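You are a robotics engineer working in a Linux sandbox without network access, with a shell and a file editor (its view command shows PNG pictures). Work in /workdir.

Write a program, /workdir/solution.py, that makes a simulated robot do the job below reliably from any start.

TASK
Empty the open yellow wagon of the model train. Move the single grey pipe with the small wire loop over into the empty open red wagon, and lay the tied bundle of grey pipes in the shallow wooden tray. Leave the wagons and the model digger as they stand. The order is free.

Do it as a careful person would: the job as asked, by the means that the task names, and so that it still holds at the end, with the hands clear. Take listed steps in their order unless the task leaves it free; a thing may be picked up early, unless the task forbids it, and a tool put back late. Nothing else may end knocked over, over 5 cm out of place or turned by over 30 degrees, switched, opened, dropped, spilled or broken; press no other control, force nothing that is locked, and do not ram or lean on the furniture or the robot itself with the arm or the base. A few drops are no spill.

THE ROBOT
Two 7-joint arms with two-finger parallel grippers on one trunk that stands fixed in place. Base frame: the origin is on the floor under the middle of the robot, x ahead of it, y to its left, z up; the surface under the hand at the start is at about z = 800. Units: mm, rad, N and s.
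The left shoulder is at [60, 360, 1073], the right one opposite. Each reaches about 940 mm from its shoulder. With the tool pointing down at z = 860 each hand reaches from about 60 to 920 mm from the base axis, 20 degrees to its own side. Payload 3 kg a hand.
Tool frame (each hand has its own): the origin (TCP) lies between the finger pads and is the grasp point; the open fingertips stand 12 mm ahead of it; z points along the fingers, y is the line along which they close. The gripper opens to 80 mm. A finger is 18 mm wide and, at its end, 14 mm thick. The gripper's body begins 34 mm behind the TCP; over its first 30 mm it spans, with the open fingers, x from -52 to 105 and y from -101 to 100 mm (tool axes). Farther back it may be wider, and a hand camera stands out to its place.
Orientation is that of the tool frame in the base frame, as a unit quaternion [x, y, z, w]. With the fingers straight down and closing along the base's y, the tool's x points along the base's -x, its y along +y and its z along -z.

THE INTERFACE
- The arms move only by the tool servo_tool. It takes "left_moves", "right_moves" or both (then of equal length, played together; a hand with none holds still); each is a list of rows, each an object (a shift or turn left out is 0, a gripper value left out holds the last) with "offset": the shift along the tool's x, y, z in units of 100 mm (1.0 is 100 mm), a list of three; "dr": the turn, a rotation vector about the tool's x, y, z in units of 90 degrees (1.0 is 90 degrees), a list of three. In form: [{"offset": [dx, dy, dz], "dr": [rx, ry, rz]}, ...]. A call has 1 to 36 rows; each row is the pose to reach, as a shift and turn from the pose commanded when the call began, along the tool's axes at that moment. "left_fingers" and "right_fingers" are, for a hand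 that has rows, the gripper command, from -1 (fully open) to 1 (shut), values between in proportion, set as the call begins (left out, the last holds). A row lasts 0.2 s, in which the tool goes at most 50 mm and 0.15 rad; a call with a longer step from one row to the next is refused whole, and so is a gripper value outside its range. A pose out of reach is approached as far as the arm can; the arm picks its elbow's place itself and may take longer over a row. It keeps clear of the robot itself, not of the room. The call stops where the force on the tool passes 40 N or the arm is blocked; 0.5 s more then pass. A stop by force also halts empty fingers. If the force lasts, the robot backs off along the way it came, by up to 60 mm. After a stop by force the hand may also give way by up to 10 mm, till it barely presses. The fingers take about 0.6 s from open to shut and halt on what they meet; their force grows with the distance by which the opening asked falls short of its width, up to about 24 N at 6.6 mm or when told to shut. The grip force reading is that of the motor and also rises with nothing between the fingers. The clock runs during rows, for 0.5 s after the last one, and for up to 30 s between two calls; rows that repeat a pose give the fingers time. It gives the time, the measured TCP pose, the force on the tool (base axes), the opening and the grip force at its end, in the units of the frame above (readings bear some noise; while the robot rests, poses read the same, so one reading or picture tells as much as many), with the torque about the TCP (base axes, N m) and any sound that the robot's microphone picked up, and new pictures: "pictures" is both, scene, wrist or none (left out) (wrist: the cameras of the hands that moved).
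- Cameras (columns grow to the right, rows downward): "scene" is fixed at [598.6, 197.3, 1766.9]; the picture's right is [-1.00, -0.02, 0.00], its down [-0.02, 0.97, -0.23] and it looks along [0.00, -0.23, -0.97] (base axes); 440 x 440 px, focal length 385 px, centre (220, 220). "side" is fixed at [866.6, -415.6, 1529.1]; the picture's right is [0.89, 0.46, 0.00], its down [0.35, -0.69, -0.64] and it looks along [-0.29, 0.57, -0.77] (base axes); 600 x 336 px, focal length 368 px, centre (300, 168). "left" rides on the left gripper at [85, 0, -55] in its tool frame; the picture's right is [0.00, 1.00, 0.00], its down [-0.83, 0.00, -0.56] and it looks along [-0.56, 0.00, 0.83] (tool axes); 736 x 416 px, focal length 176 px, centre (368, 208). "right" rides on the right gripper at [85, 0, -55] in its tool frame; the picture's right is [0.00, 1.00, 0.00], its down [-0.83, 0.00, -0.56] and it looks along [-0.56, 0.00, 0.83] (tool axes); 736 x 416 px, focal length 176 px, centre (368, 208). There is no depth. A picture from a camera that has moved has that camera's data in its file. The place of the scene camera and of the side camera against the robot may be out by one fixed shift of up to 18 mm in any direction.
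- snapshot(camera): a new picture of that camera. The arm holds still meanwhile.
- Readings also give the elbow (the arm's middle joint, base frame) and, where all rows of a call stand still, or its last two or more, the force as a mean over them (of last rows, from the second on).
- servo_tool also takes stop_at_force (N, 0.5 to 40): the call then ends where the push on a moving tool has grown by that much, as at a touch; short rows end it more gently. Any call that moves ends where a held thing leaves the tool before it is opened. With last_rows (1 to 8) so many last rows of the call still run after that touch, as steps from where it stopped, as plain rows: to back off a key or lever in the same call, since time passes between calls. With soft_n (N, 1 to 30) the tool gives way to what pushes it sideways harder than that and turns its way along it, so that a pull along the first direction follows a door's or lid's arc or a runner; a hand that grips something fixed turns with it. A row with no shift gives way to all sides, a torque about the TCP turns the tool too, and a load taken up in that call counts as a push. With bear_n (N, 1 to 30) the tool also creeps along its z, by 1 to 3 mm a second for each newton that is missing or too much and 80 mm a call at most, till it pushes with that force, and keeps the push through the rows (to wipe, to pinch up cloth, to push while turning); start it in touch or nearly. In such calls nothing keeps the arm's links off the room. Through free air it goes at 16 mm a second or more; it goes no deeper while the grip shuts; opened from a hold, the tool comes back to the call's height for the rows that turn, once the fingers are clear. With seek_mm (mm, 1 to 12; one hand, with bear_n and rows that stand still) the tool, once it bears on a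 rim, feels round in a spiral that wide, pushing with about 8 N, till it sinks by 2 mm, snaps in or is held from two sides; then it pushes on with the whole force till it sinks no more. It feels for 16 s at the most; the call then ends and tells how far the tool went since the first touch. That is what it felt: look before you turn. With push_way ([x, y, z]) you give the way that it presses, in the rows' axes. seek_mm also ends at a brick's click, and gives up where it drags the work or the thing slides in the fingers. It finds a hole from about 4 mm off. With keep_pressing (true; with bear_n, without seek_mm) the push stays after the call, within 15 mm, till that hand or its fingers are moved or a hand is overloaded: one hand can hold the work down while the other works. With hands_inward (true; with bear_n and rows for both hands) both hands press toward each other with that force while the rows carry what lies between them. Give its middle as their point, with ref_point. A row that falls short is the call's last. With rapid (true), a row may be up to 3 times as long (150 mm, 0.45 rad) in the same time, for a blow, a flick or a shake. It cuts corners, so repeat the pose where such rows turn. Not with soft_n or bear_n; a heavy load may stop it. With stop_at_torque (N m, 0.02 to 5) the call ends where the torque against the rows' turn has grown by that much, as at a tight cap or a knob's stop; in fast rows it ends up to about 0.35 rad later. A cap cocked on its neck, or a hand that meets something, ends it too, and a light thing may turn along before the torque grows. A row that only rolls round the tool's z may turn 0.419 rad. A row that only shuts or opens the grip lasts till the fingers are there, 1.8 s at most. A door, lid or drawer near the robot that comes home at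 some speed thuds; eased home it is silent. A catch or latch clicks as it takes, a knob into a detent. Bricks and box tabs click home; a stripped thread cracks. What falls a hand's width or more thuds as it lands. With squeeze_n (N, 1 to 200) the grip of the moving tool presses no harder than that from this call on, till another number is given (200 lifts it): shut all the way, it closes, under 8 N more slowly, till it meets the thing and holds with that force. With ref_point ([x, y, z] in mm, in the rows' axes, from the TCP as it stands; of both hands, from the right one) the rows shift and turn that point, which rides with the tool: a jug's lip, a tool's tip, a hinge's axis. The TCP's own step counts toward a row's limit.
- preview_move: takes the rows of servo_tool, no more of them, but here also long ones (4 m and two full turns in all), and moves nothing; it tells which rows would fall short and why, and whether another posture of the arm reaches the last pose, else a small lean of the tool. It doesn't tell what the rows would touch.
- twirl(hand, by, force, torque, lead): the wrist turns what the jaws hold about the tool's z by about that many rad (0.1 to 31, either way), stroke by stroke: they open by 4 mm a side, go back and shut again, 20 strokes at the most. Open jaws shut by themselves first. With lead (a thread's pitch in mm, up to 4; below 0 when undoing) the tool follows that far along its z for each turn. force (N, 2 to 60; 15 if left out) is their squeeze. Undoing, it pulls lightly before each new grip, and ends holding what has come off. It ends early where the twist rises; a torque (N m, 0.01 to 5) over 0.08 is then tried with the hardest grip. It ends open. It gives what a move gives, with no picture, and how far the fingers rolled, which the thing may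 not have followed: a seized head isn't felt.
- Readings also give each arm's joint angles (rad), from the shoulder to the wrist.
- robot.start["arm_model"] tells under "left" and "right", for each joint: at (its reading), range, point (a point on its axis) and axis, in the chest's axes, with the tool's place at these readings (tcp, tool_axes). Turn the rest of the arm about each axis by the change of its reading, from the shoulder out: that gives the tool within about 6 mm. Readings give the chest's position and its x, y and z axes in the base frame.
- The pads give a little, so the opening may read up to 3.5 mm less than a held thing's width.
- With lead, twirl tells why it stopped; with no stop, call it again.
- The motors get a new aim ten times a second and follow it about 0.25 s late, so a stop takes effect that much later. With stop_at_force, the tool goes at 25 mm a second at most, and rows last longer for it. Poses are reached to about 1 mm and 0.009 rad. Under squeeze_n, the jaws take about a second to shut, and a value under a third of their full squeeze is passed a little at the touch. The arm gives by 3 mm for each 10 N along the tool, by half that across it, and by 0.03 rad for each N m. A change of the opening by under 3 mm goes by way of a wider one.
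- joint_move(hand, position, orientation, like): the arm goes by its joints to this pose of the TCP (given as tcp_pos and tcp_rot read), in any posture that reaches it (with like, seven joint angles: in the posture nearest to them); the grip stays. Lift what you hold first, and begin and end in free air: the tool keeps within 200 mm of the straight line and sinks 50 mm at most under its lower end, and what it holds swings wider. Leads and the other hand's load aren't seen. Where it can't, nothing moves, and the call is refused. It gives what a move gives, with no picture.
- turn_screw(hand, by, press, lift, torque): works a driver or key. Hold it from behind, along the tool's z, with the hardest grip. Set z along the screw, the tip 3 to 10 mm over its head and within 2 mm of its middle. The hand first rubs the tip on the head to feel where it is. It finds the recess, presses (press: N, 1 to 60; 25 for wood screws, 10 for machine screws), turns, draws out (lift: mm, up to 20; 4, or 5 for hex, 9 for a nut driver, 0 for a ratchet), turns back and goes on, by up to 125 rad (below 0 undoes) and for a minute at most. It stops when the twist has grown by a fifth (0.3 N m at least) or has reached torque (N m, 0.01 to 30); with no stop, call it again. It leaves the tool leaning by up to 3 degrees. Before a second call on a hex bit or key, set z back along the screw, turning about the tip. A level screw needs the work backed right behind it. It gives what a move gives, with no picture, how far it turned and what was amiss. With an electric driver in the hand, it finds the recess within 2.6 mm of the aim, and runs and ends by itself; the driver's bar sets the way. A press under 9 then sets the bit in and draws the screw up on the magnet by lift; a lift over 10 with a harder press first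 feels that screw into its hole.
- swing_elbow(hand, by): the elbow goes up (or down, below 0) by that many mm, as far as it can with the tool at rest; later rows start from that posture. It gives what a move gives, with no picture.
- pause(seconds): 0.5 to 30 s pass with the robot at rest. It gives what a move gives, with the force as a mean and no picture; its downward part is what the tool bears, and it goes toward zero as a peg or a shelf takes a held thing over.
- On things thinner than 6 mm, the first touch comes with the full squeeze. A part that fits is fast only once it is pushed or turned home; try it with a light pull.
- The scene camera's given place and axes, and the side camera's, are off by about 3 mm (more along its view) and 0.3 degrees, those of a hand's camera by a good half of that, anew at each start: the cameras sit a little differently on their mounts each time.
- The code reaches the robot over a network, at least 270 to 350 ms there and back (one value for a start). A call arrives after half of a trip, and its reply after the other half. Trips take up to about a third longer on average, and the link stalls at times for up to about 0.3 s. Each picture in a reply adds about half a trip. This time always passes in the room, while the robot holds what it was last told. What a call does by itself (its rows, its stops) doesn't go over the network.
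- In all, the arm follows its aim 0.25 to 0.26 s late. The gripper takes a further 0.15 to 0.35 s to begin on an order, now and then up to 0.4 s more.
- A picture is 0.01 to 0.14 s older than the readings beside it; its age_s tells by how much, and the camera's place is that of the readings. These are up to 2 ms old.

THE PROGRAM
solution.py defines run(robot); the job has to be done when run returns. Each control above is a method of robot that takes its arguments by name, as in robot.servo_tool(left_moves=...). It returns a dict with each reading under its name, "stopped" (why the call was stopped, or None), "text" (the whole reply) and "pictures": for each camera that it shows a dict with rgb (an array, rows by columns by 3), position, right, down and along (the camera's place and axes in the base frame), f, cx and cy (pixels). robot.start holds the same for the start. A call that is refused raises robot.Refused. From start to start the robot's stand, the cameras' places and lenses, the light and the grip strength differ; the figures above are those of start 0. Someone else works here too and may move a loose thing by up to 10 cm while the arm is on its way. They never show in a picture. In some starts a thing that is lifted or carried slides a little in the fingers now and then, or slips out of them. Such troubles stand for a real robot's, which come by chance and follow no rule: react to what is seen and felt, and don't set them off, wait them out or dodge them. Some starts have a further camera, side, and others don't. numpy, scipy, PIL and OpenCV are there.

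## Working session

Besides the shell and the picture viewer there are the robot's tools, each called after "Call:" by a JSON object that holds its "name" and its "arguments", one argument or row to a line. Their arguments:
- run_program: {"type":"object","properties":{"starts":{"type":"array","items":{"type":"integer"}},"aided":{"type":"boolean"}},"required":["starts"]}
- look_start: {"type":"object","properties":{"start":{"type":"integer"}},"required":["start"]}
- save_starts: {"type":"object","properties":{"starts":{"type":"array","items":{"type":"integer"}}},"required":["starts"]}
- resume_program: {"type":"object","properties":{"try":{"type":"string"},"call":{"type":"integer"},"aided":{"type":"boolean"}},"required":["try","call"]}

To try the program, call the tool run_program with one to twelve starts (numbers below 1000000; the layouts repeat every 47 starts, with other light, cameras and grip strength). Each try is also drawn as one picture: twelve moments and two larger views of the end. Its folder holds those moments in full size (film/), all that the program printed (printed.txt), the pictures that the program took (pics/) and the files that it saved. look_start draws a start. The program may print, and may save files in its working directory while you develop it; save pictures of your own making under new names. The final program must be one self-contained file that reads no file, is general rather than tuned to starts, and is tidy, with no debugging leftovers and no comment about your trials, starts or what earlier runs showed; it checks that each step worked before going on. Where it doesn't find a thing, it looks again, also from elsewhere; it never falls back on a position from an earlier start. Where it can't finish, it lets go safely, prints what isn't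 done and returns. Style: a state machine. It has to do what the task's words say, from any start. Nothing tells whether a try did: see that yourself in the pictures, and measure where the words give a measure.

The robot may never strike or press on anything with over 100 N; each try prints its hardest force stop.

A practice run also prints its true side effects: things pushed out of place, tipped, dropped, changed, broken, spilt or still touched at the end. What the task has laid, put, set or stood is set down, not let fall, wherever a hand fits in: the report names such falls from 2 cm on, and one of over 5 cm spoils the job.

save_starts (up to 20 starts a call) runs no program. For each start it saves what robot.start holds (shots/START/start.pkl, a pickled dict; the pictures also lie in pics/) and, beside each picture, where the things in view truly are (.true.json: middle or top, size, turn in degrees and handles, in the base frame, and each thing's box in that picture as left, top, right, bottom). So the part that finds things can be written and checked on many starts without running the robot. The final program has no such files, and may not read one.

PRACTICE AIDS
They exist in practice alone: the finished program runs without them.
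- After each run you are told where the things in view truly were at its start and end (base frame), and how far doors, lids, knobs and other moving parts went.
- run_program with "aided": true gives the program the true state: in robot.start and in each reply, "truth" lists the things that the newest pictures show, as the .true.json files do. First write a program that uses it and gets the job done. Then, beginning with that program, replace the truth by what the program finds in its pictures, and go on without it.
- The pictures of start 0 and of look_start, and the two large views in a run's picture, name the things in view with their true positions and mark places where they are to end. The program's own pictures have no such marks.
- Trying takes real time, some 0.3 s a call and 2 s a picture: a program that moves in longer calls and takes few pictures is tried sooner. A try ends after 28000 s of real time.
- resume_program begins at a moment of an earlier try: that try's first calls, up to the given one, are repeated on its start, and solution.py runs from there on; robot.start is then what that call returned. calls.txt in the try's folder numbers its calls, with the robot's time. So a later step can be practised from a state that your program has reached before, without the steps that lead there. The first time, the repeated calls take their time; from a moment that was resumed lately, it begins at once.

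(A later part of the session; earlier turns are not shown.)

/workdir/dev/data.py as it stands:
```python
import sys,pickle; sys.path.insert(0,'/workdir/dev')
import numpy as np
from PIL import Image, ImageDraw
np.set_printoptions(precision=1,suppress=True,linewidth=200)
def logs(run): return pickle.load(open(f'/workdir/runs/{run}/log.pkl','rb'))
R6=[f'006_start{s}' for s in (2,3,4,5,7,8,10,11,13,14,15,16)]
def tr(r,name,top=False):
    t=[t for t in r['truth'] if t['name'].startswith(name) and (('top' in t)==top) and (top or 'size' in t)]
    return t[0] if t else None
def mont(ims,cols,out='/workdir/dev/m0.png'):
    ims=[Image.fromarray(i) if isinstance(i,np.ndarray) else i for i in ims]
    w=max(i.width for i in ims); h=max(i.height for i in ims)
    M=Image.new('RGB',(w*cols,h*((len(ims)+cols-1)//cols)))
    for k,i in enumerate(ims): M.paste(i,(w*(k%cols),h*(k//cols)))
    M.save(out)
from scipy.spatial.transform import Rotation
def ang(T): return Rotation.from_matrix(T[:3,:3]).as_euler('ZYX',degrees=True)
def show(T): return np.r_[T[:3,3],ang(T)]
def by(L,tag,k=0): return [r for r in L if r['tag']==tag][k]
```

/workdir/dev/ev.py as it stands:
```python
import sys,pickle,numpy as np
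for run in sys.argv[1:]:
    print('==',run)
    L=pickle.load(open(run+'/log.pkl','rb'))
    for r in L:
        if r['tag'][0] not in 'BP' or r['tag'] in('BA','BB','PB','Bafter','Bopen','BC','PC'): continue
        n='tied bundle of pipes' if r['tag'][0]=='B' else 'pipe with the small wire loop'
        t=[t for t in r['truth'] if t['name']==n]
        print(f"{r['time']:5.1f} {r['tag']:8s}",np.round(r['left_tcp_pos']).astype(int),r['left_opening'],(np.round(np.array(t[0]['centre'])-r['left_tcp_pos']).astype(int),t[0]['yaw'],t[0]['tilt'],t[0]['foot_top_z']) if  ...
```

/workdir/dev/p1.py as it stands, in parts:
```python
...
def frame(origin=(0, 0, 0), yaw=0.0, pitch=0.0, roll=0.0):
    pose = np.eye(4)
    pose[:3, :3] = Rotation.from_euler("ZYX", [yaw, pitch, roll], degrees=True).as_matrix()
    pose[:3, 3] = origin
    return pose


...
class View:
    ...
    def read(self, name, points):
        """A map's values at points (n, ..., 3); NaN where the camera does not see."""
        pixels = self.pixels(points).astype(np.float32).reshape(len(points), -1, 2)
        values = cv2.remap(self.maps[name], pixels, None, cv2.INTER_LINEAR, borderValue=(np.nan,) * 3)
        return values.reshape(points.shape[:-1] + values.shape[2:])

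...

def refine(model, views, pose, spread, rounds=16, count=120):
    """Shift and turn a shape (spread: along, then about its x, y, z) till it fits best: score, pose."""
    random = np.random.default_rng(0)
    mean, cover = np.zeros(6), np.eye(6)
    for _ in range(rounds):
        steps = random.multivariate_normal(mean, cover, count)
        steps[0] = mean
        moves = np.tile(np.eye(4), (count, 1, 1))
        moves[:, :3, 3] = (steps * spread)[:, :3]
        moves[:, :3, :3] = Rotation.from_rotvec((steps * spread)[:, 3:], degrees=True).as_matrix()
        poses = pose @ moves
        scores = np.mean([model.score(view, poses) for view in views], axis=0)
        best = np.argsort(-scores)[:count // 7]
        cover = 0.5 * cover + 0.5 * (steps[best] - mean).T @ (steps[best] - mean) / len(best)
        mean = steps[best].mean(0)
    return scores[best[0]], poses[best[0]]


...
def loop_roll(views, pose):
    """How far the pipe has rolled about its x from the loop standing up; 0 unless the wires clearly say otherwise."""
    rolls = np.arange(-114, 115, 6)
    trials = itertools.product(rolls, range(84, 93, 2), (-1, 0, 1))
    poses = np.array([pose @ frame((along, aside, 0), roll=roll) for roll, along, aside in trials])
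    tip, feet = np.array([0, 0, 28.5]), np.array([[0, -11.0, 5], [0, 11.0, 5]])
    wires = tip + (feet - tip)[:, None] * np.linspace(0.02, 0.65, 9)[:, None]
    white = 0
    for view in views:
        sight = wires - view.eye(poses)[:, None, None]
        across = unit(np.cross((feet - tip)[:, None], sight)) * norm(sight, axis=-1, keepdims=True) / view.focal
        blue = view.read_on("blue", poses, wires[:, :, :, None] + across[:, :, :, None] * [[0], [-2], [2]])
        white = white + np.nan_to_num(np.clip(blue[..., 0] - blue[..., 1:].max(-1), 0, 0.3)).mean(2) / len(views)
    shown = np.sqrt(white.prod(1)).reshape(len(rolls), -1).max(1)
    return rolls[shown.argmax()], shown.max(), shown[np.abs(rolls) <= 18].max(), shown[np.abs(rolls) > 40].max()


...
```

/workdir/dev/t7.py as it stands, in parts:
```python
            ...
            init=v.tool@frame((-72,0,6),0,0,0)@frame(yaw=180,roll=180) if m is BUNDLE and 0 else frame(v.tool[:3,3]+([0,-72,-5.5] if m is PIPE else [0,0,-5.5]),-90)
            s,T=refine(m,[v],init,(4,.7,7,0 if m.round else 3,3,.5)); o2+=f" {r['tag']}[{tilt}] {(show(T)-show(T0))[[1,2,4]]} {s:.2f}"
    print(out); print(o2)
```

```bash
cd /workdir/dev; python3 ev.py ../runs/006_start11 ../runs/006_start4 ../runs/006_start15 | grep -E 'Pgrip|Plift|Pcarry|Pover|Pdown|Pafter'; python3 - <<'E'
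s=open('p1.py').read()
s=s.replace("wires[:, :, :, None] + across","wires[:, :, None] + across")
s=s.replace("def refine(model, views, pose, spread, rounds=16, count=120):","def refine(model, views, pose, spread, rounds=16, count=120, pivot=0.0):")
s=s.replace("poses = pose @ moves\n","poses = pose @ frame((pivot, 0, 0)) @ moves @ frame((-pivot, 0, 0))\n")
open('p1.py','w').write(s)
s=open('t7.py').read()
s=s.replace("(4,.7,7,0 if m.round else 3,3,.5))","(3,.7,4,0 if m.round else 3,3,.5),pivot=-72 if m.round else 0)")
open('t7.py','w').write(s)
E
python3 t7.py
```

```text
 59.0 Pgrip    [650 267 869] 19.3 (array([ -1, -74,   2]), -90.0, 2, [851.0, 891.0]) 
 61.1 Plift    [649 267 896] 19.3 (array([  0, -74,   2]), -90.0, 2, [877.0, 918.0]) 
 64.1 Pcarry   [635  74 896] 19.1 (array([ -2, -75,   1]), -90.0, 10, [874.0, 919.0]) 
 66.6 Pover    [638 -43 892] 18.9 (array([ -2, -75,   1]), -90.0, 14, [870.0, 916.0]) 
 68.9 Pdown    [637 -43 872] 18.9 (array([ -2, -74,   0]), -90.0, 14, [849.0, 895.0]) : the force on the tool 
 73.3 Pafter   [637  26 962] 30.1 (array([   3, -145,  -91]), -90.0, 0, [851.0, 891.0]) 
 58.4 Pgrip    [698 266 868] 19.9 (array([  0, -72,   3]), -90.0, 0, [851.0, 891.0]) 
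 60.5 Plift    [698 266 895] 19.9 (array([  0, -71,   3]), -90.0, 1, [879.0, 918.0]) 
 63.3 Pcarry   [686  74 897] 19.9 (array([ -1, -72,   4]), -90.0, 1, [880.0, 922.0]) 
 65.8 Pover    [686 -44 890] 19.7 (array([  0, -73,  -3]), -90.0, 5, [860.0, 915.0]) 
 68.1 Pdown    [687 -44 869] 19.0 (array([ -3, -72,   2]), -90.0, 10, [850.0, 893.0]) : the force on the tool 
 72.4 Pafter   [686  26 959] 30.2 (array([   2, -143,  -88]), -90.0, 0, [851.0, 891.0]) 
 57.1 Pgrip    [699 318 868] 19.7 (array([  0, -73,   2]), -90.0, 2, [851.0, 891.0]) 
 59.0 Plift    [699 318 896] 19.7 (array([  0, -73,   4]), -90.0, 2, [878.0, 919.0]) 
 61.8 Pcarry   [687 124 895] 19.7 (array([  1, -73,   3]), -90.0, 2, [878.0, 918.0]) 
 64.2 Pover    [686   6 891] 19.7 (array([  0, -73,   2]), -90.0, 1, [874.0, 913.0]) 
 66.4 Pdown    [686   5 868] 19.7 (array([  0, -73,   3]), -90.0, 2, [851.0, 891.0]) : the force on the tool 
 70.6 Pafter   [685  74 957] 30.0 (array([   1, -140,  -86]), -90.0, 0, [851.0, 891.0]) 
2   PB[0] -90 1.04 r6 0.084 u0.084 o0.039 Pafter[0] -91 0.89 r12 0.144 u0.144 o0.117 end[0] -91 0.70 r0 0.121 u0.121 o0.072
    Blift[0] [-0.5  3.8 -2.4] 0.61 Bover[1] [-1.9 -0.5 -0.2] 0.76 Plift[2] [-5.4 -2.9 -1.8] 0.99 Pover[2] [-12.4  -7.5  10.1] 0.84
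3   PB[0] -90 1.13 r6 0.070 u0.070 o0.031 Pafter[0] -91 1.00 r-60 0.078 u0.003 o0.078 end[0] -91 0.77 r6 0.131 u0.131 o0.072
    Blift[1] [ 0.8  3.7 -2.3] 0.63 Bover[0] [-0.9  0.6 -1.4] 0.79 Plift[0] [-8.3 -3.9 -2. ] 1.01 Pover[0] [-12.1  -4.4   8.4] 0.81
4   PB[0] -90 1.14 r0 0.090 u0.090 o0.035 Pafter[0] -91 1.01 r60 0.110 u0.106 o0.110 end[0] -90 0.83 r6 0.134 u0.134 o0.093
    Blift[1] [ 3.7  4.6 -1.1] 0.64 Bover[5] [ 4.4  3.4 -1.3] 0.83 Plift[1] [-1.6  0.1 -1.5] 1.03 Pover[5] [-22.4  -2.6   9.2] 0.92
5   PB[0] -90 1.14 r0 0.081 u0.081 o0.052 Pafter[36] -90 0.96 r-72 0.114 u0.034 o0.114 end[36] -90 0.75 r42 0.128 u0.070 o0.128
    Blift[0] [ 4.1  5.  -2.3] 0.64 Bover[0] [ 0.3  0.6 -0.8] 0.75 Plift[5] [-7.4 -5.2  3. ] 1.08 Pover[4] [ 0.6 10.6 10.7] 1.10
7  
    Blift[0] [ 1.1  5.3 -2.5] 0.62
8   PB[0] -91 1.21 r0 0.093 u0.093 o0.034 PB[72] -89 1.20 r-66 0.181 u0.067 o0.181
    Blift[0] [ 1.3  4.4 -1.4] 0.65 Bover[0] [ 1.7  0.4 -1.4] 0.79
10  PB[0] -90 1.21 r0 0.096 u0.096 o0.042 PB[4] -90 1.21 r114 0.099 u0.093 o0.099
    Blift[1] [ 3.7  6.  -1.5] 0.67 Bover[0] [ 1.9  2.4 -0.5] 0.73 Plift[0] [-2.3 -0.5 -0.9] 1.04
11  PB[0] -90 1.16 r0 0.086 u0.086 o0.042 Pafter[0] -90 1.03 r0 0.133 u0.133 o0.108 end[0] -90 0.85 r6 0.137 u0.137 o0.086
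    Blift[3] [ 0.2  1.4 -0.9] 0.62 Bover[3] [ 0.6  3.4 -1.7] 0.78 Plift[2] [-6.6 -1.2 -1.8] 1.04 Pover[14] [-5.3 -5.3 10.1] 0.77
13  PB[0] -90 1.17 r0 0.073 u0.073 o0.035 PB[0] -93 1.16 r6 0.081 u0.081 o0.022 Pafter[0] -91 0.98 r-54 0.103 u0.045 o0.103 end[0] -90 0.80 r0 0.090 u0.090 o0.066
    Blift[0] [ 0.7  5.8 -1.1] 0.61 Bover[0] [0.7 2.2 0.1] 0.79 Plift[0] [-3.8 -1.7  0.9] 0.92 Pover[0] [-19.6  -2.3   6.9] 0.77
14 
    Blift[0] [-5.4 -5.2 -0.1] 0.62
15  PB[0] -90 1.20 r6 0.070 u0.070 o0.037 Pafter[0] -90 1.00 r66 0.116 u0.078 o0.116 end[0] -90 0.87 r0 0.127 u0.127 o0.094
    Blift[0] [ 2.9  5.4 -1.7] 0.62 Bover[0] [ 4.   1.3 -0.2] 0.79 Plift[2] [-2.3 -3.  -1. ] 1.02 Pover[1] [-10.2  -4.1   8.9] 0.78
16  PB[0] -90 1.16 r6 0.073 u0.073 o0.043 PB[36] -94 1.14 r-30 0.208 u0.100 o0.169
    Blift[0] [-1.6  2.  -2.6] 0.64 Bover[0] [-1.1 -1.1 -0.1] 0.77
8   Pafter[72] -91 1.11 r-54 0.154 u0.056 o0.154 end[72] -91 0.83 r-48 0.106 u0.060 o0.106
    Plift[72] [-6.9  3.3 -1.4] 1.05 Pover[72] [-5.4  3.9 -1.8] 0.77
```

```bash
cd /workdir && ls dev runs | head -100 && cat dev/p1.py
```

```text
dev:
aided1.py
aided2_body.py
base.py
colstat.py
common.py
data.py
dump.py
ev.py
m0.png
m1.png
m2.png
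mont.py
p1.py
roll_body.py
see.py
st.py
stereo_body.py
t1.py
t2.py
t3.py
t4.py
t5.py
t6.py
t7.py
vis.py
z.png

runs:
003_start0
004_start0
005_start1
005_start10
005_start11
005_start12
005_start2
005_start3
005_start4
005_start5
005_start6
005_start7
005_start8
005_start9
006_start10
006_start11
006_start13
006_start14
006_start15
006_start16
006_start2
006_start3
006_start4
006_start5
006_start7
006_start8
007_start2
008_start2
009_start2
010_start8
011_start0
011_start14
011_start5
011_start7
"""Empty the yellow wagon: the tied bundle goes into the tray, the looped pipe into the red wagon.

The left hand does the work and looks with its own camera. Wagons, tray, pipe and bundle are found
by fitting their shapes to the pictures; whatever else stands near the track is measured by stereo
and kept clear of. Lengths are in mm, angles in degrees, poses are 4 x 4 matrices in the base frame.
"""
import itertools

import cv2
import numpy as np
from numpy.linalg import inv, norm
from scipy.spatial import cKDTree
from scipy.spatial.transform import Rotation

TABLE = 800.0
RADIUS = 10.0
SOCKET = 11.5


# ---------------------------------------------------------------- geometry

def frame(origin=(0, 0, 0), yaw=0.0, pitch=0.0, roll=0.0):
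    pose = np.eye(4)
    pose[:3, :3] = Rotation.from_euler("ZYX", [yaw, pitch, roll], degrees=True).as_matrix()
    pose[:3, 3] = origin
    return pose


def angles(pose):
    """Yaw, pitch and roll."""
    return Rotation.from_matrix(pose[:3, :3]).as_euler("ZYX", degrees=True)


def apply(pose, points):
    return np.asarray(points, float) @ pose[:3, :3].T + pose[:3, 3]


def shifted(pose, by):
    return frame(by) @ pose


def between(start, end, step, turn=7.0):
    """Even steps from one pose to another, the last of them being the end."""
    twist = Rotation.from_matrix(start[:3, :3].T @ end[:3, :3]).as_rotvec()
    shift = end[:3, 3] - start[:3, 3]
    count = int(max(norm(shift) / step, np.degrees(norm(twist)) / turn)) + 1
    poses = []
    for part in np.arange(1, count + 1) / count:
        pose = shifted(start, shift * part)
        pose[:3, :3] = start[:3, :3] @ Rotation.from_rotvec(twist * part).as_matrix()
        poses.append(pose)
    return poses


def hand_down(point, heading, lean=0.0):
    """The tool pointing down, its camera on the side of the heading, leaning to that side."""
    return frame(point, heading, lean, 180)


def toward_camera(pose):
    """A long thing's pose with x turned to the end on which the left hand carries its camera easily."""
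    return pose if (angles(pose)[0] - 45) % 360 < 180 else pose @ frame(yaw=180)


def level(pose):
    return frame(pose[:3, 3], angles(pose)[0])


def grid(xs, ys, zs):
    return np.array(list(itertools.product(xs, ys, zs)), float)


def unit(vectors):
    return vectors / np.maximum(norm(vectors, axis=-1, keepdims=True), 1e-9)


def ramp(values, zero, one):
    return np.clip((values - zero) / (one - zero), 0, 1)


def tool_pose(reply, hand="left"):
    pose = frame(reply[hand + "_tcp_pos"])
    pose[:3, :3] = Rotation.from_quat(reply[hand + "_tcp_rot"]).as_matrix()
    return pose


# ---------------------------------------------------------------- pictures

class View:
    """A picture of the left hand's camera, as colour maps that can be read at points in space."""

    def __init__(self, reply, calibration=None):
        picture = reply["pictures"]["left"]
        self.tool, self.opening = tool_pose(reply), reply["left_opening"]
        self.place = np.array(picture["position"], float)
        self.axes = np.array([picture[name] for name in ("right", "down", "along")], float)
        self.focal = picture["f"]
        self.centre = np.array([picture["cx"], picture["cy"]]) - 0.5
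        rgb = cv2.GaussianBlur(picture["rgb"].astype(np.float32), (0, 0), 0.7) + 4
        self.maps = {"rgb": rgb}
        self.calibration = cast, column = calibration or (self.colour_cast(), self.finger_column())
        pads = apply(self.tool, (7, 0, 4))
        error = (self.pixels(pads)[0] - column) * ((pads - self.place) @ self.axes[2]) / self.focal
        self.place += self.axes[0] * error
        rgb /= cast
        red, green, blue = np.log(rgb).transpose(2, 0, 1)
        warm, ruddy = green - blue, red - green
        self.maps.update(
            blue=blue.copy(),
            grey=ramp(np.maximum(warm, ruddy), 0.2, -0.02),
            yellow=ramp(warm, 0.3, 1.0) * ramp(ruddy, 0.15, 0.3),
            red=ramp(ruddy - warm, 0.05, 0.3),
            wood=ramp(warm + ruddy, 0.35, 0.65) * ramp(warm, 1.0, 0.8) * ramp(warm - ruddy, -0.1, 0.05))
        hidden = self.hand_outline(rgb.shape[:2])
        for values in self.maps.values():
            values[hidden] = np.nan

    def colour_cast(self):
        """Read off the hand's white body along the picture's lower edge."""
        body = self.maps["rgb"][-45:-5, 150:-150].reshape(-1, 3)
        logs = np.log(body[body.max(1) <= np.median(body.max(1))])
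        return np.exp(np.median(logs - logs.mean(1, keepdims=True), axis=0))

    def finger_column(self):
        """The column about which the two fingers mirror; it shows how the camera sits on its mount."""
        pad = grid([7], np.arange(-4, 20, 0.25) + self.opening / 2, range(-8, 16)).reshape(-1, 24, 3)
        offsets = np.arange(-8, 8.1, 0.25)
        points = np.array([[pad * [1, side, 1] + [0, offset, 0] for side in (-1, 1)] for offset in offsets])
        edges = np.abs(np.diff(np.log(self.read("rgb", apply(self.tool, points)) + 6), axis=2)).mean(-1)
        edges = edges.reshape(len(offsets), 2, -1)
        edges = unit(edges - edges.mean(-1, keepdims=True))
        offset = offsets[(edges[:, 0] * edges[:, 1]).sum(-1).argmax()]
        return self.pixels(apply(self.tool, (7, offset, 4)))[0]

    def hand_outline(self, shape):
        pad = grid((-8, 7), (1, 14), (12, -5))
        shank = np.r_[grid((-8, 7), (8, 14), (0,)), grid((-10, 11), (13, 27), (-34,))]
        parts = [(part + [0, self.opening / 2, 0]) * [1, side, 1] for part in (pad, shank) for side in (-1, 1)]
        mask = np.zeros(shape, np.uint8)
        for part in parts:
            hull = cv2.convexHull(self.pixels(apply(self.tool, part)).round().astype(np.int32))
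            cv2.fillConvexPoly(mask, hull, 1)
        mask[int(self.pixels(apply(self.tool, (16, 0, -34)))[1]):] = 1
        return cv2.dilate(mask, np.ones((3, 3), np.uint8)) > 0

    def pixels(self, points):
        seen = (points - self.place) @ self.axes.T
        return seen[..., :2] * (self.focal / np.maximum(seen[..., 2:], 1.0)) + self.centre

    def read(self, name, points):
        """A map's values at points (n, ..., 3); NaN where the camera does not see."""
        pixels = self.pixels(points).astype(np.float32).reshape(len(points), -1, 2)
        values = cv2.remap(self.maps[name], pixels, None, cv2.INTER_LINEAR, borderValue=(np.nan,) * 3)
        return values.reshape(points.shape[:-1] + values.shape[2:])

    def read_on(self, name, poses, points):
        """The same for points (n or 1, ..., 3) that are given in the axes of n poses."""
        placed = points.reshape(len(points), -1, 3) @ poses[:, :3, :3].transpose(0, 2, 1) + poses[:, None, :3, 3]
        return self.read(name, placed.reshape((len(poses),) + points.shape[1:]))

    def eye(self, poses):
        """The camera's place in the axes of each pose."""
        return np.einsum("nji,nj->ni", poses[:, :3, :3], self.place - poses[:, :3, 3])


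# ---------------------------------------------------------------- shapes

class Box:
    """An open box of one colour. Its origin is the middle of its bed; x runs along it."""

    def __init__(self, name, colour, size, wall, bed, rim, foot):
        self.name, self.colour, self.size = name, colour, np.array(size, float)
        self.inside = self.size / 2 - wall
        self.bed, self.rim, self.foot = bed, rim, foot
        run = np.linspace(-0.9, 0.9, 14)
        sides = [(run, 0 * run + s) for s in (-1, 1)] + [(0 * run + s, run) for s in (-1, 1)]
        self.outline = np.concatenate([np.c_[x, y] for x, y in sides]) * self.size / 2
        self.outward = np.repeat([[0, -1], [0, 1], [-1, 0], [1, 0]], len(run), axis=0)
        (length, width), (x, y) = self.size / 2, self.inside
        self.walls = np.r_[grid(np.arange(-length, length, 4), (-width, -y, y, width), (rim, rim - 8)),
                           grid((-length, -x, x, length), np.arange(-width, width, 4), (rim, rim - 8))]
        self.floor = grid(np.arange(-x, x, 7), np.arange(-y, y, 7), (0,))

    def score(self, view, poses):
        """How sharply the colour ends along the box's outline."""
        facing = ((view.eye(poses)[:, None, :2] - self.outline) * self.outward).sum(2) > 0
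        gaps = np.array([[-1.0], [1.0]]) * [1.5, 4.0, 8.0]
        points = np.empty((len(poses), len(self.outline), 2, 3, 3))
        points[..., :2] = self.outline[:, None, None] + self.outward[:, None, None] * gaps[..., None]
        points[..., 2] = np.where(facing, self.foot, self.rim)[..., None, None]
        values = view.read_on(self.colour, poses, points)
        return np.nan_to_num(values[:, :, 0] - values[:, :, 1]).mean((1, 2))


class Load:
    """Parallel grey pipes with white wire or string round them.

    The origin is the middle of the top pipe's axis; x runs to the end with the sockets.
    """

    colour = "grey"

    def __init__(self, name, size, centres, ties, tie_radius, tie_weight, rest, opening, seen):
        self.name, self.size, self.centres = name, np.array(size, float), np.array(centres, float)
        self.tie_weight, self.rest, self.opening, self.seen = tie_weight, rest, opening, seen
        self.round = len(centres) == 1
        self.stations = [x for x in np.linspace(-95, 72, 40 // (1 + len(centres))) if np.abs(x - np.array(ties)).min() > 6]
        turns = np.radians(np.arange(0, 360, 30))
        circle = np.c_[0 * turns, np.sin(turns), np.cos(turns)]
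        self.radial = np.tile(circle, (2, 1))
        self.facing = np.repeat([[-1.0, 0, 0], [1.0, 0, 0]], len(circle), axis=0)
        self.rims = size[0] / 2 * self.facing + self.radial * np.repeat([[RADIUS], [SOCKET]], len(circle), axis=0)
        self.skins = np.array([(grid(np.linspace(-0.5, 0.5, 29) * size[0], [y], [z])[:, None] + RADIUS * circle)
                               for y, z in centres]).reshape(len(centres), -1, 3)
        normals = np.r_[circle, circle[:1]][:, 1:]
        hull = self.centres[(normals @ self.centres.T).argmax(1)] + tie_radius * normals
        run = np.r_[0, np.cumsum(norm(np.diff(hull, axis=0), axis=1))]
        even = np.linspace(0, run[-1], 30, endpoint=False)
        self.ring = np.c_[np.interp(even, run, hull[:, 0]), np.interp(even, run, hull[:, 1])]
        self.ring_normals = (np.roll(self.ring, -1, 0) - np.roll(self.ring, 1, 0))[:, ::-1] * [-1, 1]
        self.ties = np.zeros((1, len(self.ring), len(ties), 3, 3))
        self.ties[..., 0] = np.array(ties)[:, None] + [0, -6, 6]
        self.ties[..., 1:] = self.ring[:, None, None]

    def score(self, view, poses):
        eye = view.eye(poses)
        facing = ((eye[:, None, 1:] - self.ring) * self.ring_normals).sum(-1) > 0
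        blue = view.read_on("blue", poses, self.ties)
        white = np.nan_to_num(np.clip(blue[..., 0] - blue[..., 1:].max(-1), 0, 1)).mean(-1)
        return (0.75 * edge_evidence(view, poses, *self.sides(eye)) + 0.25 * edge_evidence(view, poses, *self.ends(eye))
                + self.tie_weight * (white * facing).sum(1) / np.maximum(facing.sum(1), 1))

    def sides(self, eye):
        """The lines along which each pipe turns away from the eye: points, outward, outline, visible."""
        to_eye = eye[:, None, 1:] - self.centres
        sine = np.minimum(RADIUS / norm(to_eye, axis=-1, keepdims=True), 1)[:, :, None]
        toward = unit(to_eye)[:, :, None]
        normal = sine * toward + np.sqrt(1 - sine ** 2) * toward[..., ::-1] * [[-1, 1], [1, -1]]
        limb = (self.centres[:, None] + RADIUS * normal).reshape(len(eye), -1, 2)
        ray, others = unit(limb - eye[:, None, 1:])[:, :, None], self.centres - limb[:, :, None]
        crossed = np.abs(others[..., 0] * ray[..., 1] - others[..., 1] * ray[..., 0]) < RADIUS - 0.5
        covered = (crossed & ((others * ray).sum(-1) < 0)).any(-1)
        points = np.zeros(limb.shape[:2] + (len(self.stations), 3))
        outward = np.zeros_like(points)
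        points[..., 0], points[..., 1:] = self.stations, limb[:, :, None]
        outward[..., 1:] = normal.reshape(len(eye), -1, 1, 2)
        flags = [np.repeat(flag, len(self.stations), axis=1) for flag in (~crossed.any(-1), ~covered)]
        return [points.reshape(len(eye), -1, 3), outward.reshape(len(eye), -1, 3)] + flags

    def ends(self, eye):
        """The same for the arcs that close the outline at both ends."""
        sight = eye[:, None] - self.rims
        outline = ((sight * self.radial).sum(-1) > 0) != ((sight * self.facing).sum(-1) > 0)
        outward = unit(np.cross(np.cross(self.radial, self.facing), sight))
        outward *= np.sign((outward * (self.radial + self.facing)).sum(-1, keepdims=True))
        return np.broadcast_to(self.rims, sight.shape), outward, outline, outline


def edge_evidence(view, poses, points, outward, outline, visible):
    """How well a grey thing's edges show: a step in colour, with grey inside and less grey outside."""
    pixel = norm(points - view.eye(poses)[:, None], axis=-1, keepdims=True) / view.focal
    rgb = view.read_on("rgb", poses, points[:, :, None] + (outward * pixel)[:, :, None] * [[-1], [1]])
    step = np.nan_to_num(norm(rgb[:, :, 0] - rgb[:, :, 1], axis=-1) / (rgb.mean((2, 3)) + 15))
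    gaps = np.array([[-1.5], [-4.0], [-7.5], [1.5], [4.0], [7.5]])
    grey = view.read_on("grey", poses, points[:, :, None] + outward[:, :, None] * gaps)
    contrast = np.nan_to_num(grey[..., :3] - grey[..., 3:]).mean(-1)
    evidence = 0.4 * np.log1p(3 * step) * np.nan_to_num(grey[..., 1]) * visible + contrast * outline
    return evidence.sum(1) / np.maximum(visible.sum(1), 1)


YELLOW = Box("yellow wagon", "yellow", (250, 94), wall=4, bed=52, rim=11, foot=-13)
RED = Box("red wagon", "red", (250, 94), wall=4, bed=52, rim=11, foot=-13)
TRAY = Box("wooden tray", "wood", (250, 124), wall=6, bed=3, rim=17, foot=-3)
PIPE = Load("looped pipe", (200, 20), [(0, 0)], ties=[88], tie_radius=12, tie_weight=0.3,
            rest=frame((0, 0, 10.5), pitch=-0.6), opening=30, seen=0.55)
BUNDLE = Load("tied bundle", (208, 43), [(0, 0), (-11.5, -18.5), (11.5, -18.5)], ties=[-66.5, 37], tie_radius=11,
              tie_weight=0.6, rest=frame((0, 0, 30), pitch=-1.2), opening=36, seen=0.7)


# ---------------------------------------------------------------- finding things

def refine(model, views, pose, spread, rounds=16, count=120, pivot=0.0):
    """Shift and turn a shape (spread: along, then about its x, y, z) till it fits best: score, pose."""
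    random = np.random.default_rng(0)
    mean, cover = np.zeros(6), np.eye(6)
    for _ in range(rounds):
        steps = random.multivariate_normal(mean, cover, count)
        steps[0] = mean
        moves = np.tile(np.eye(4), (count, 1, 1))
        moves[:, :3, 3] = (steps * spread)[:, :3]
        moves[:, :3, :3] = Rotation.from_rotvec((steps * spread)[:, 3:], degrees=True).as_matrix()
        poses = pose @ frame((pivot, 0, 0)) @ moves @ frame((-pivot, 0, 0))
        scores = np.mean([model.score(view, poses) for view in views], axis=0)
        best = np.argsort(-scores)[:count // 7]
        cover = 0.5 * cover + 0.5 * (steps[best] - mean).T @ (steps[best] - mean) / len(best)
        mean = steps[best].mean(0)
    return scores[best[0]], poses[best[0]]


def likely_places(model, views, height, centre, reach, count, cell=4.0):
    """Where on a level plane a patch of a shape's colour and size stands out most: x, y and yaw."""
    run = np.arange(-reach - 140, reach + 141, cell)
    plane = np.dstack([*np.meshgrid(centre[0] + run, centre[1] + run), np.full((len(run),) * 2, height)])
    colour = np.ma.masked_invalid([view.read(model.colour, plane) for view in views]).mean(0)
    colour = colour.filled(0.5 if model.colour == "grey" else 0).astype(np.float32)
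    x, y = np.meshgrid(*[np.arange(-140, 141, cell)] * 2)
    yaws, answers = np.arange(-90, 90, 5), []
    for yaw in np.radians(yaws):
        beyond = np.maximum(np.abs(x * np.cos(yaw) + y * np.sin(yaw)) - model.size[0] / 2,
                            np.abs(y * np.cos(yaw) - x * np.sin(yaw)) - model.size[1] / 2)
        inner, outer = (beyond < 0) & (beyond > -24), (beyond > 2) & (beyond < 14)
        answers.append(cv2.filter2D(colour, -1, inner / inner.sum() - outer / outer.sum()))
    answer = np.where(norm(plane[..., :2] - centre[:2], axis=-1) <= reach, np.max(answers, axis=0), -1)
    places = []
    for _ in range(count):
        best = np.unravel_index(answer.argmax(), answer.shape)
        places.append((*plane[best][:2], yaws[np.argmax([a[best] for a in answers])]))
        answer[norm(plane - plane[best], axis=-1) < 35] = -1
    return places


def find_box(box, views, centre, reach, count):
    """Fits of a box round a point, the best first."""
    bed = TABLE + box.bed
    fits = [refine(box, views, frame((x, y, bed), yaw), (6, 6, 0, 0, 0, 2.5))
            for x, y, yaw in likely_places(box, views, bed + box.rim / 2, centre, reach, count)]
    return sorted(fits, key=lambda fit: -fit[0])


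def find_load(model, views, centre, reach, count):
    """Fits of the pipe or the bundle round a point, on the table, on a wagon or between the two; the best first."""
    fits, roll = [], 0 if model.round else 8
    for ground in TABLE + np.array([3, 30, 55]):
        top = ground + model.rest[2, 3]
        for x, y, yaw in likely_places(model, views, (ground + RADIUS + top) / 2, centre, reach, count):
            fits += [refine(model, views, frame((x, y, top), yaw + flip), (8, 7, 8, roll, 3, 3), rounds=9)
                     for flip in (0, 180)]
    fits.sort(key=lambda fit: -fit[0])
    fits = [refine(model, views, pose, (6, 3, 5, roll, 2.5, 1.5)) for _, pose in fits[:3 * count]]
    return sorted(fits, key=lambda fit: -fit[0])


def loop_roll(views, pose):
    """How far the pipe has rolled about its x from the loop standing up; 0 unless the wires clearly say otherwise."""
    rolls = np.arange(-114, 115, 6)
    trials = itertools.product(rolls, range(84, 93, 2), (-1, 0, 1))
    poses = np.array([pose @ frame((along, aside, 0), roll=roll) for roll, along, aside in trials])
    tip, feet = np.array([0, 0, 28.5]), np.array([[0, -11.0, 5], [0, 11.0, 5]])
    wires = tip + (feet - tip)[:, None] * np.linspace(0.02, 0.65, 9)[:, None]
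    white = 0
    for view in views:
        sight = wires - view.eye(poses)[:, None, None]
        across = unit(np.cross((feet - tip)[:, None], sight)) * norm(sight, axis=-1, keepdims=True) / view.focal
        blue = view.read_on("blue", poses, wires[:, :, None] + across[:, :, :, None] * [[0], [-2], [2]])
        white = white + np.nan_to_num(np.clip(blue[..., 0] - blue[..., 1:].max(-1), 0, 0.3)).mean(2) / len(views)
    shown = np.sqrt(white.prod(1)).reshape(len(rolls), -1).max(1)
    return rolls[shown.argmax()], shown.max(), shown[np.abs(rolls) <= 18].max(), shown[np.abs(rolls) > 40].max()


def standing_things(views):
    """Points on whatever stands above the wagons' rims, from a row of pictures matched with their neighbours."""
    depths = 1 / np.linspace(1 / 170, 1 / 560, 90)
    rows, columns = np.mgrid[120:350, 168:568]
    clouds = []
    for before, middle, after in zip(views, views[1:], views[2:]):
        rays = np.dstack([(np.dstack([columns, rows]) - middle.centre) / middle.focal, np.ones(rows.shape)])
        rays = rays @ middle.axes
        own = np.log(middle.maps["rgb"][rows, columns])
        costs = np.empty((2, len(depths)) + rows.shape, np.float32)
        for (side, other), (k, depth) in itertools.product(enumerate((before, after)), enumerate(depths)):
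            unlike = np.abs(np.log(other.read("rgb", middle.place + rays * depth)) - own).mean(2)
            costs[side, k] = cv2.blur(np.fmin(unlike, 0.4), (5, 5))
        cost = costs.mean(0)
        best = cost.argmin(0)
        rival = np.where(np.abs(np.arange(len(depths))[:, None, None] - best) > 5, cost, 1).min(0)
        sure = (np.ptp(costs.argmin(1), axis=0) <= 4) & (cost.min(0) < 0.9 * rival - 0.006)
        sure &= (best > 0) & (best < len(depths) - 1)
        cloud = (middle.place + rays * depths[best][..., None])[sure]
        clouds.append(cloud[cloud[:, 2] > TABLE + 68])
    points = np.concatenate(clouds)
    points = points[sum(cKDTree(cloud).query(points)[0] < 5 for cloud in clouds) >= 2]
    points = points[cKDTree(points).query_ball_point(points, 8, return_length=True) >= 20]
    return np.unique((points / 4).round(), axis=0) * 4
```

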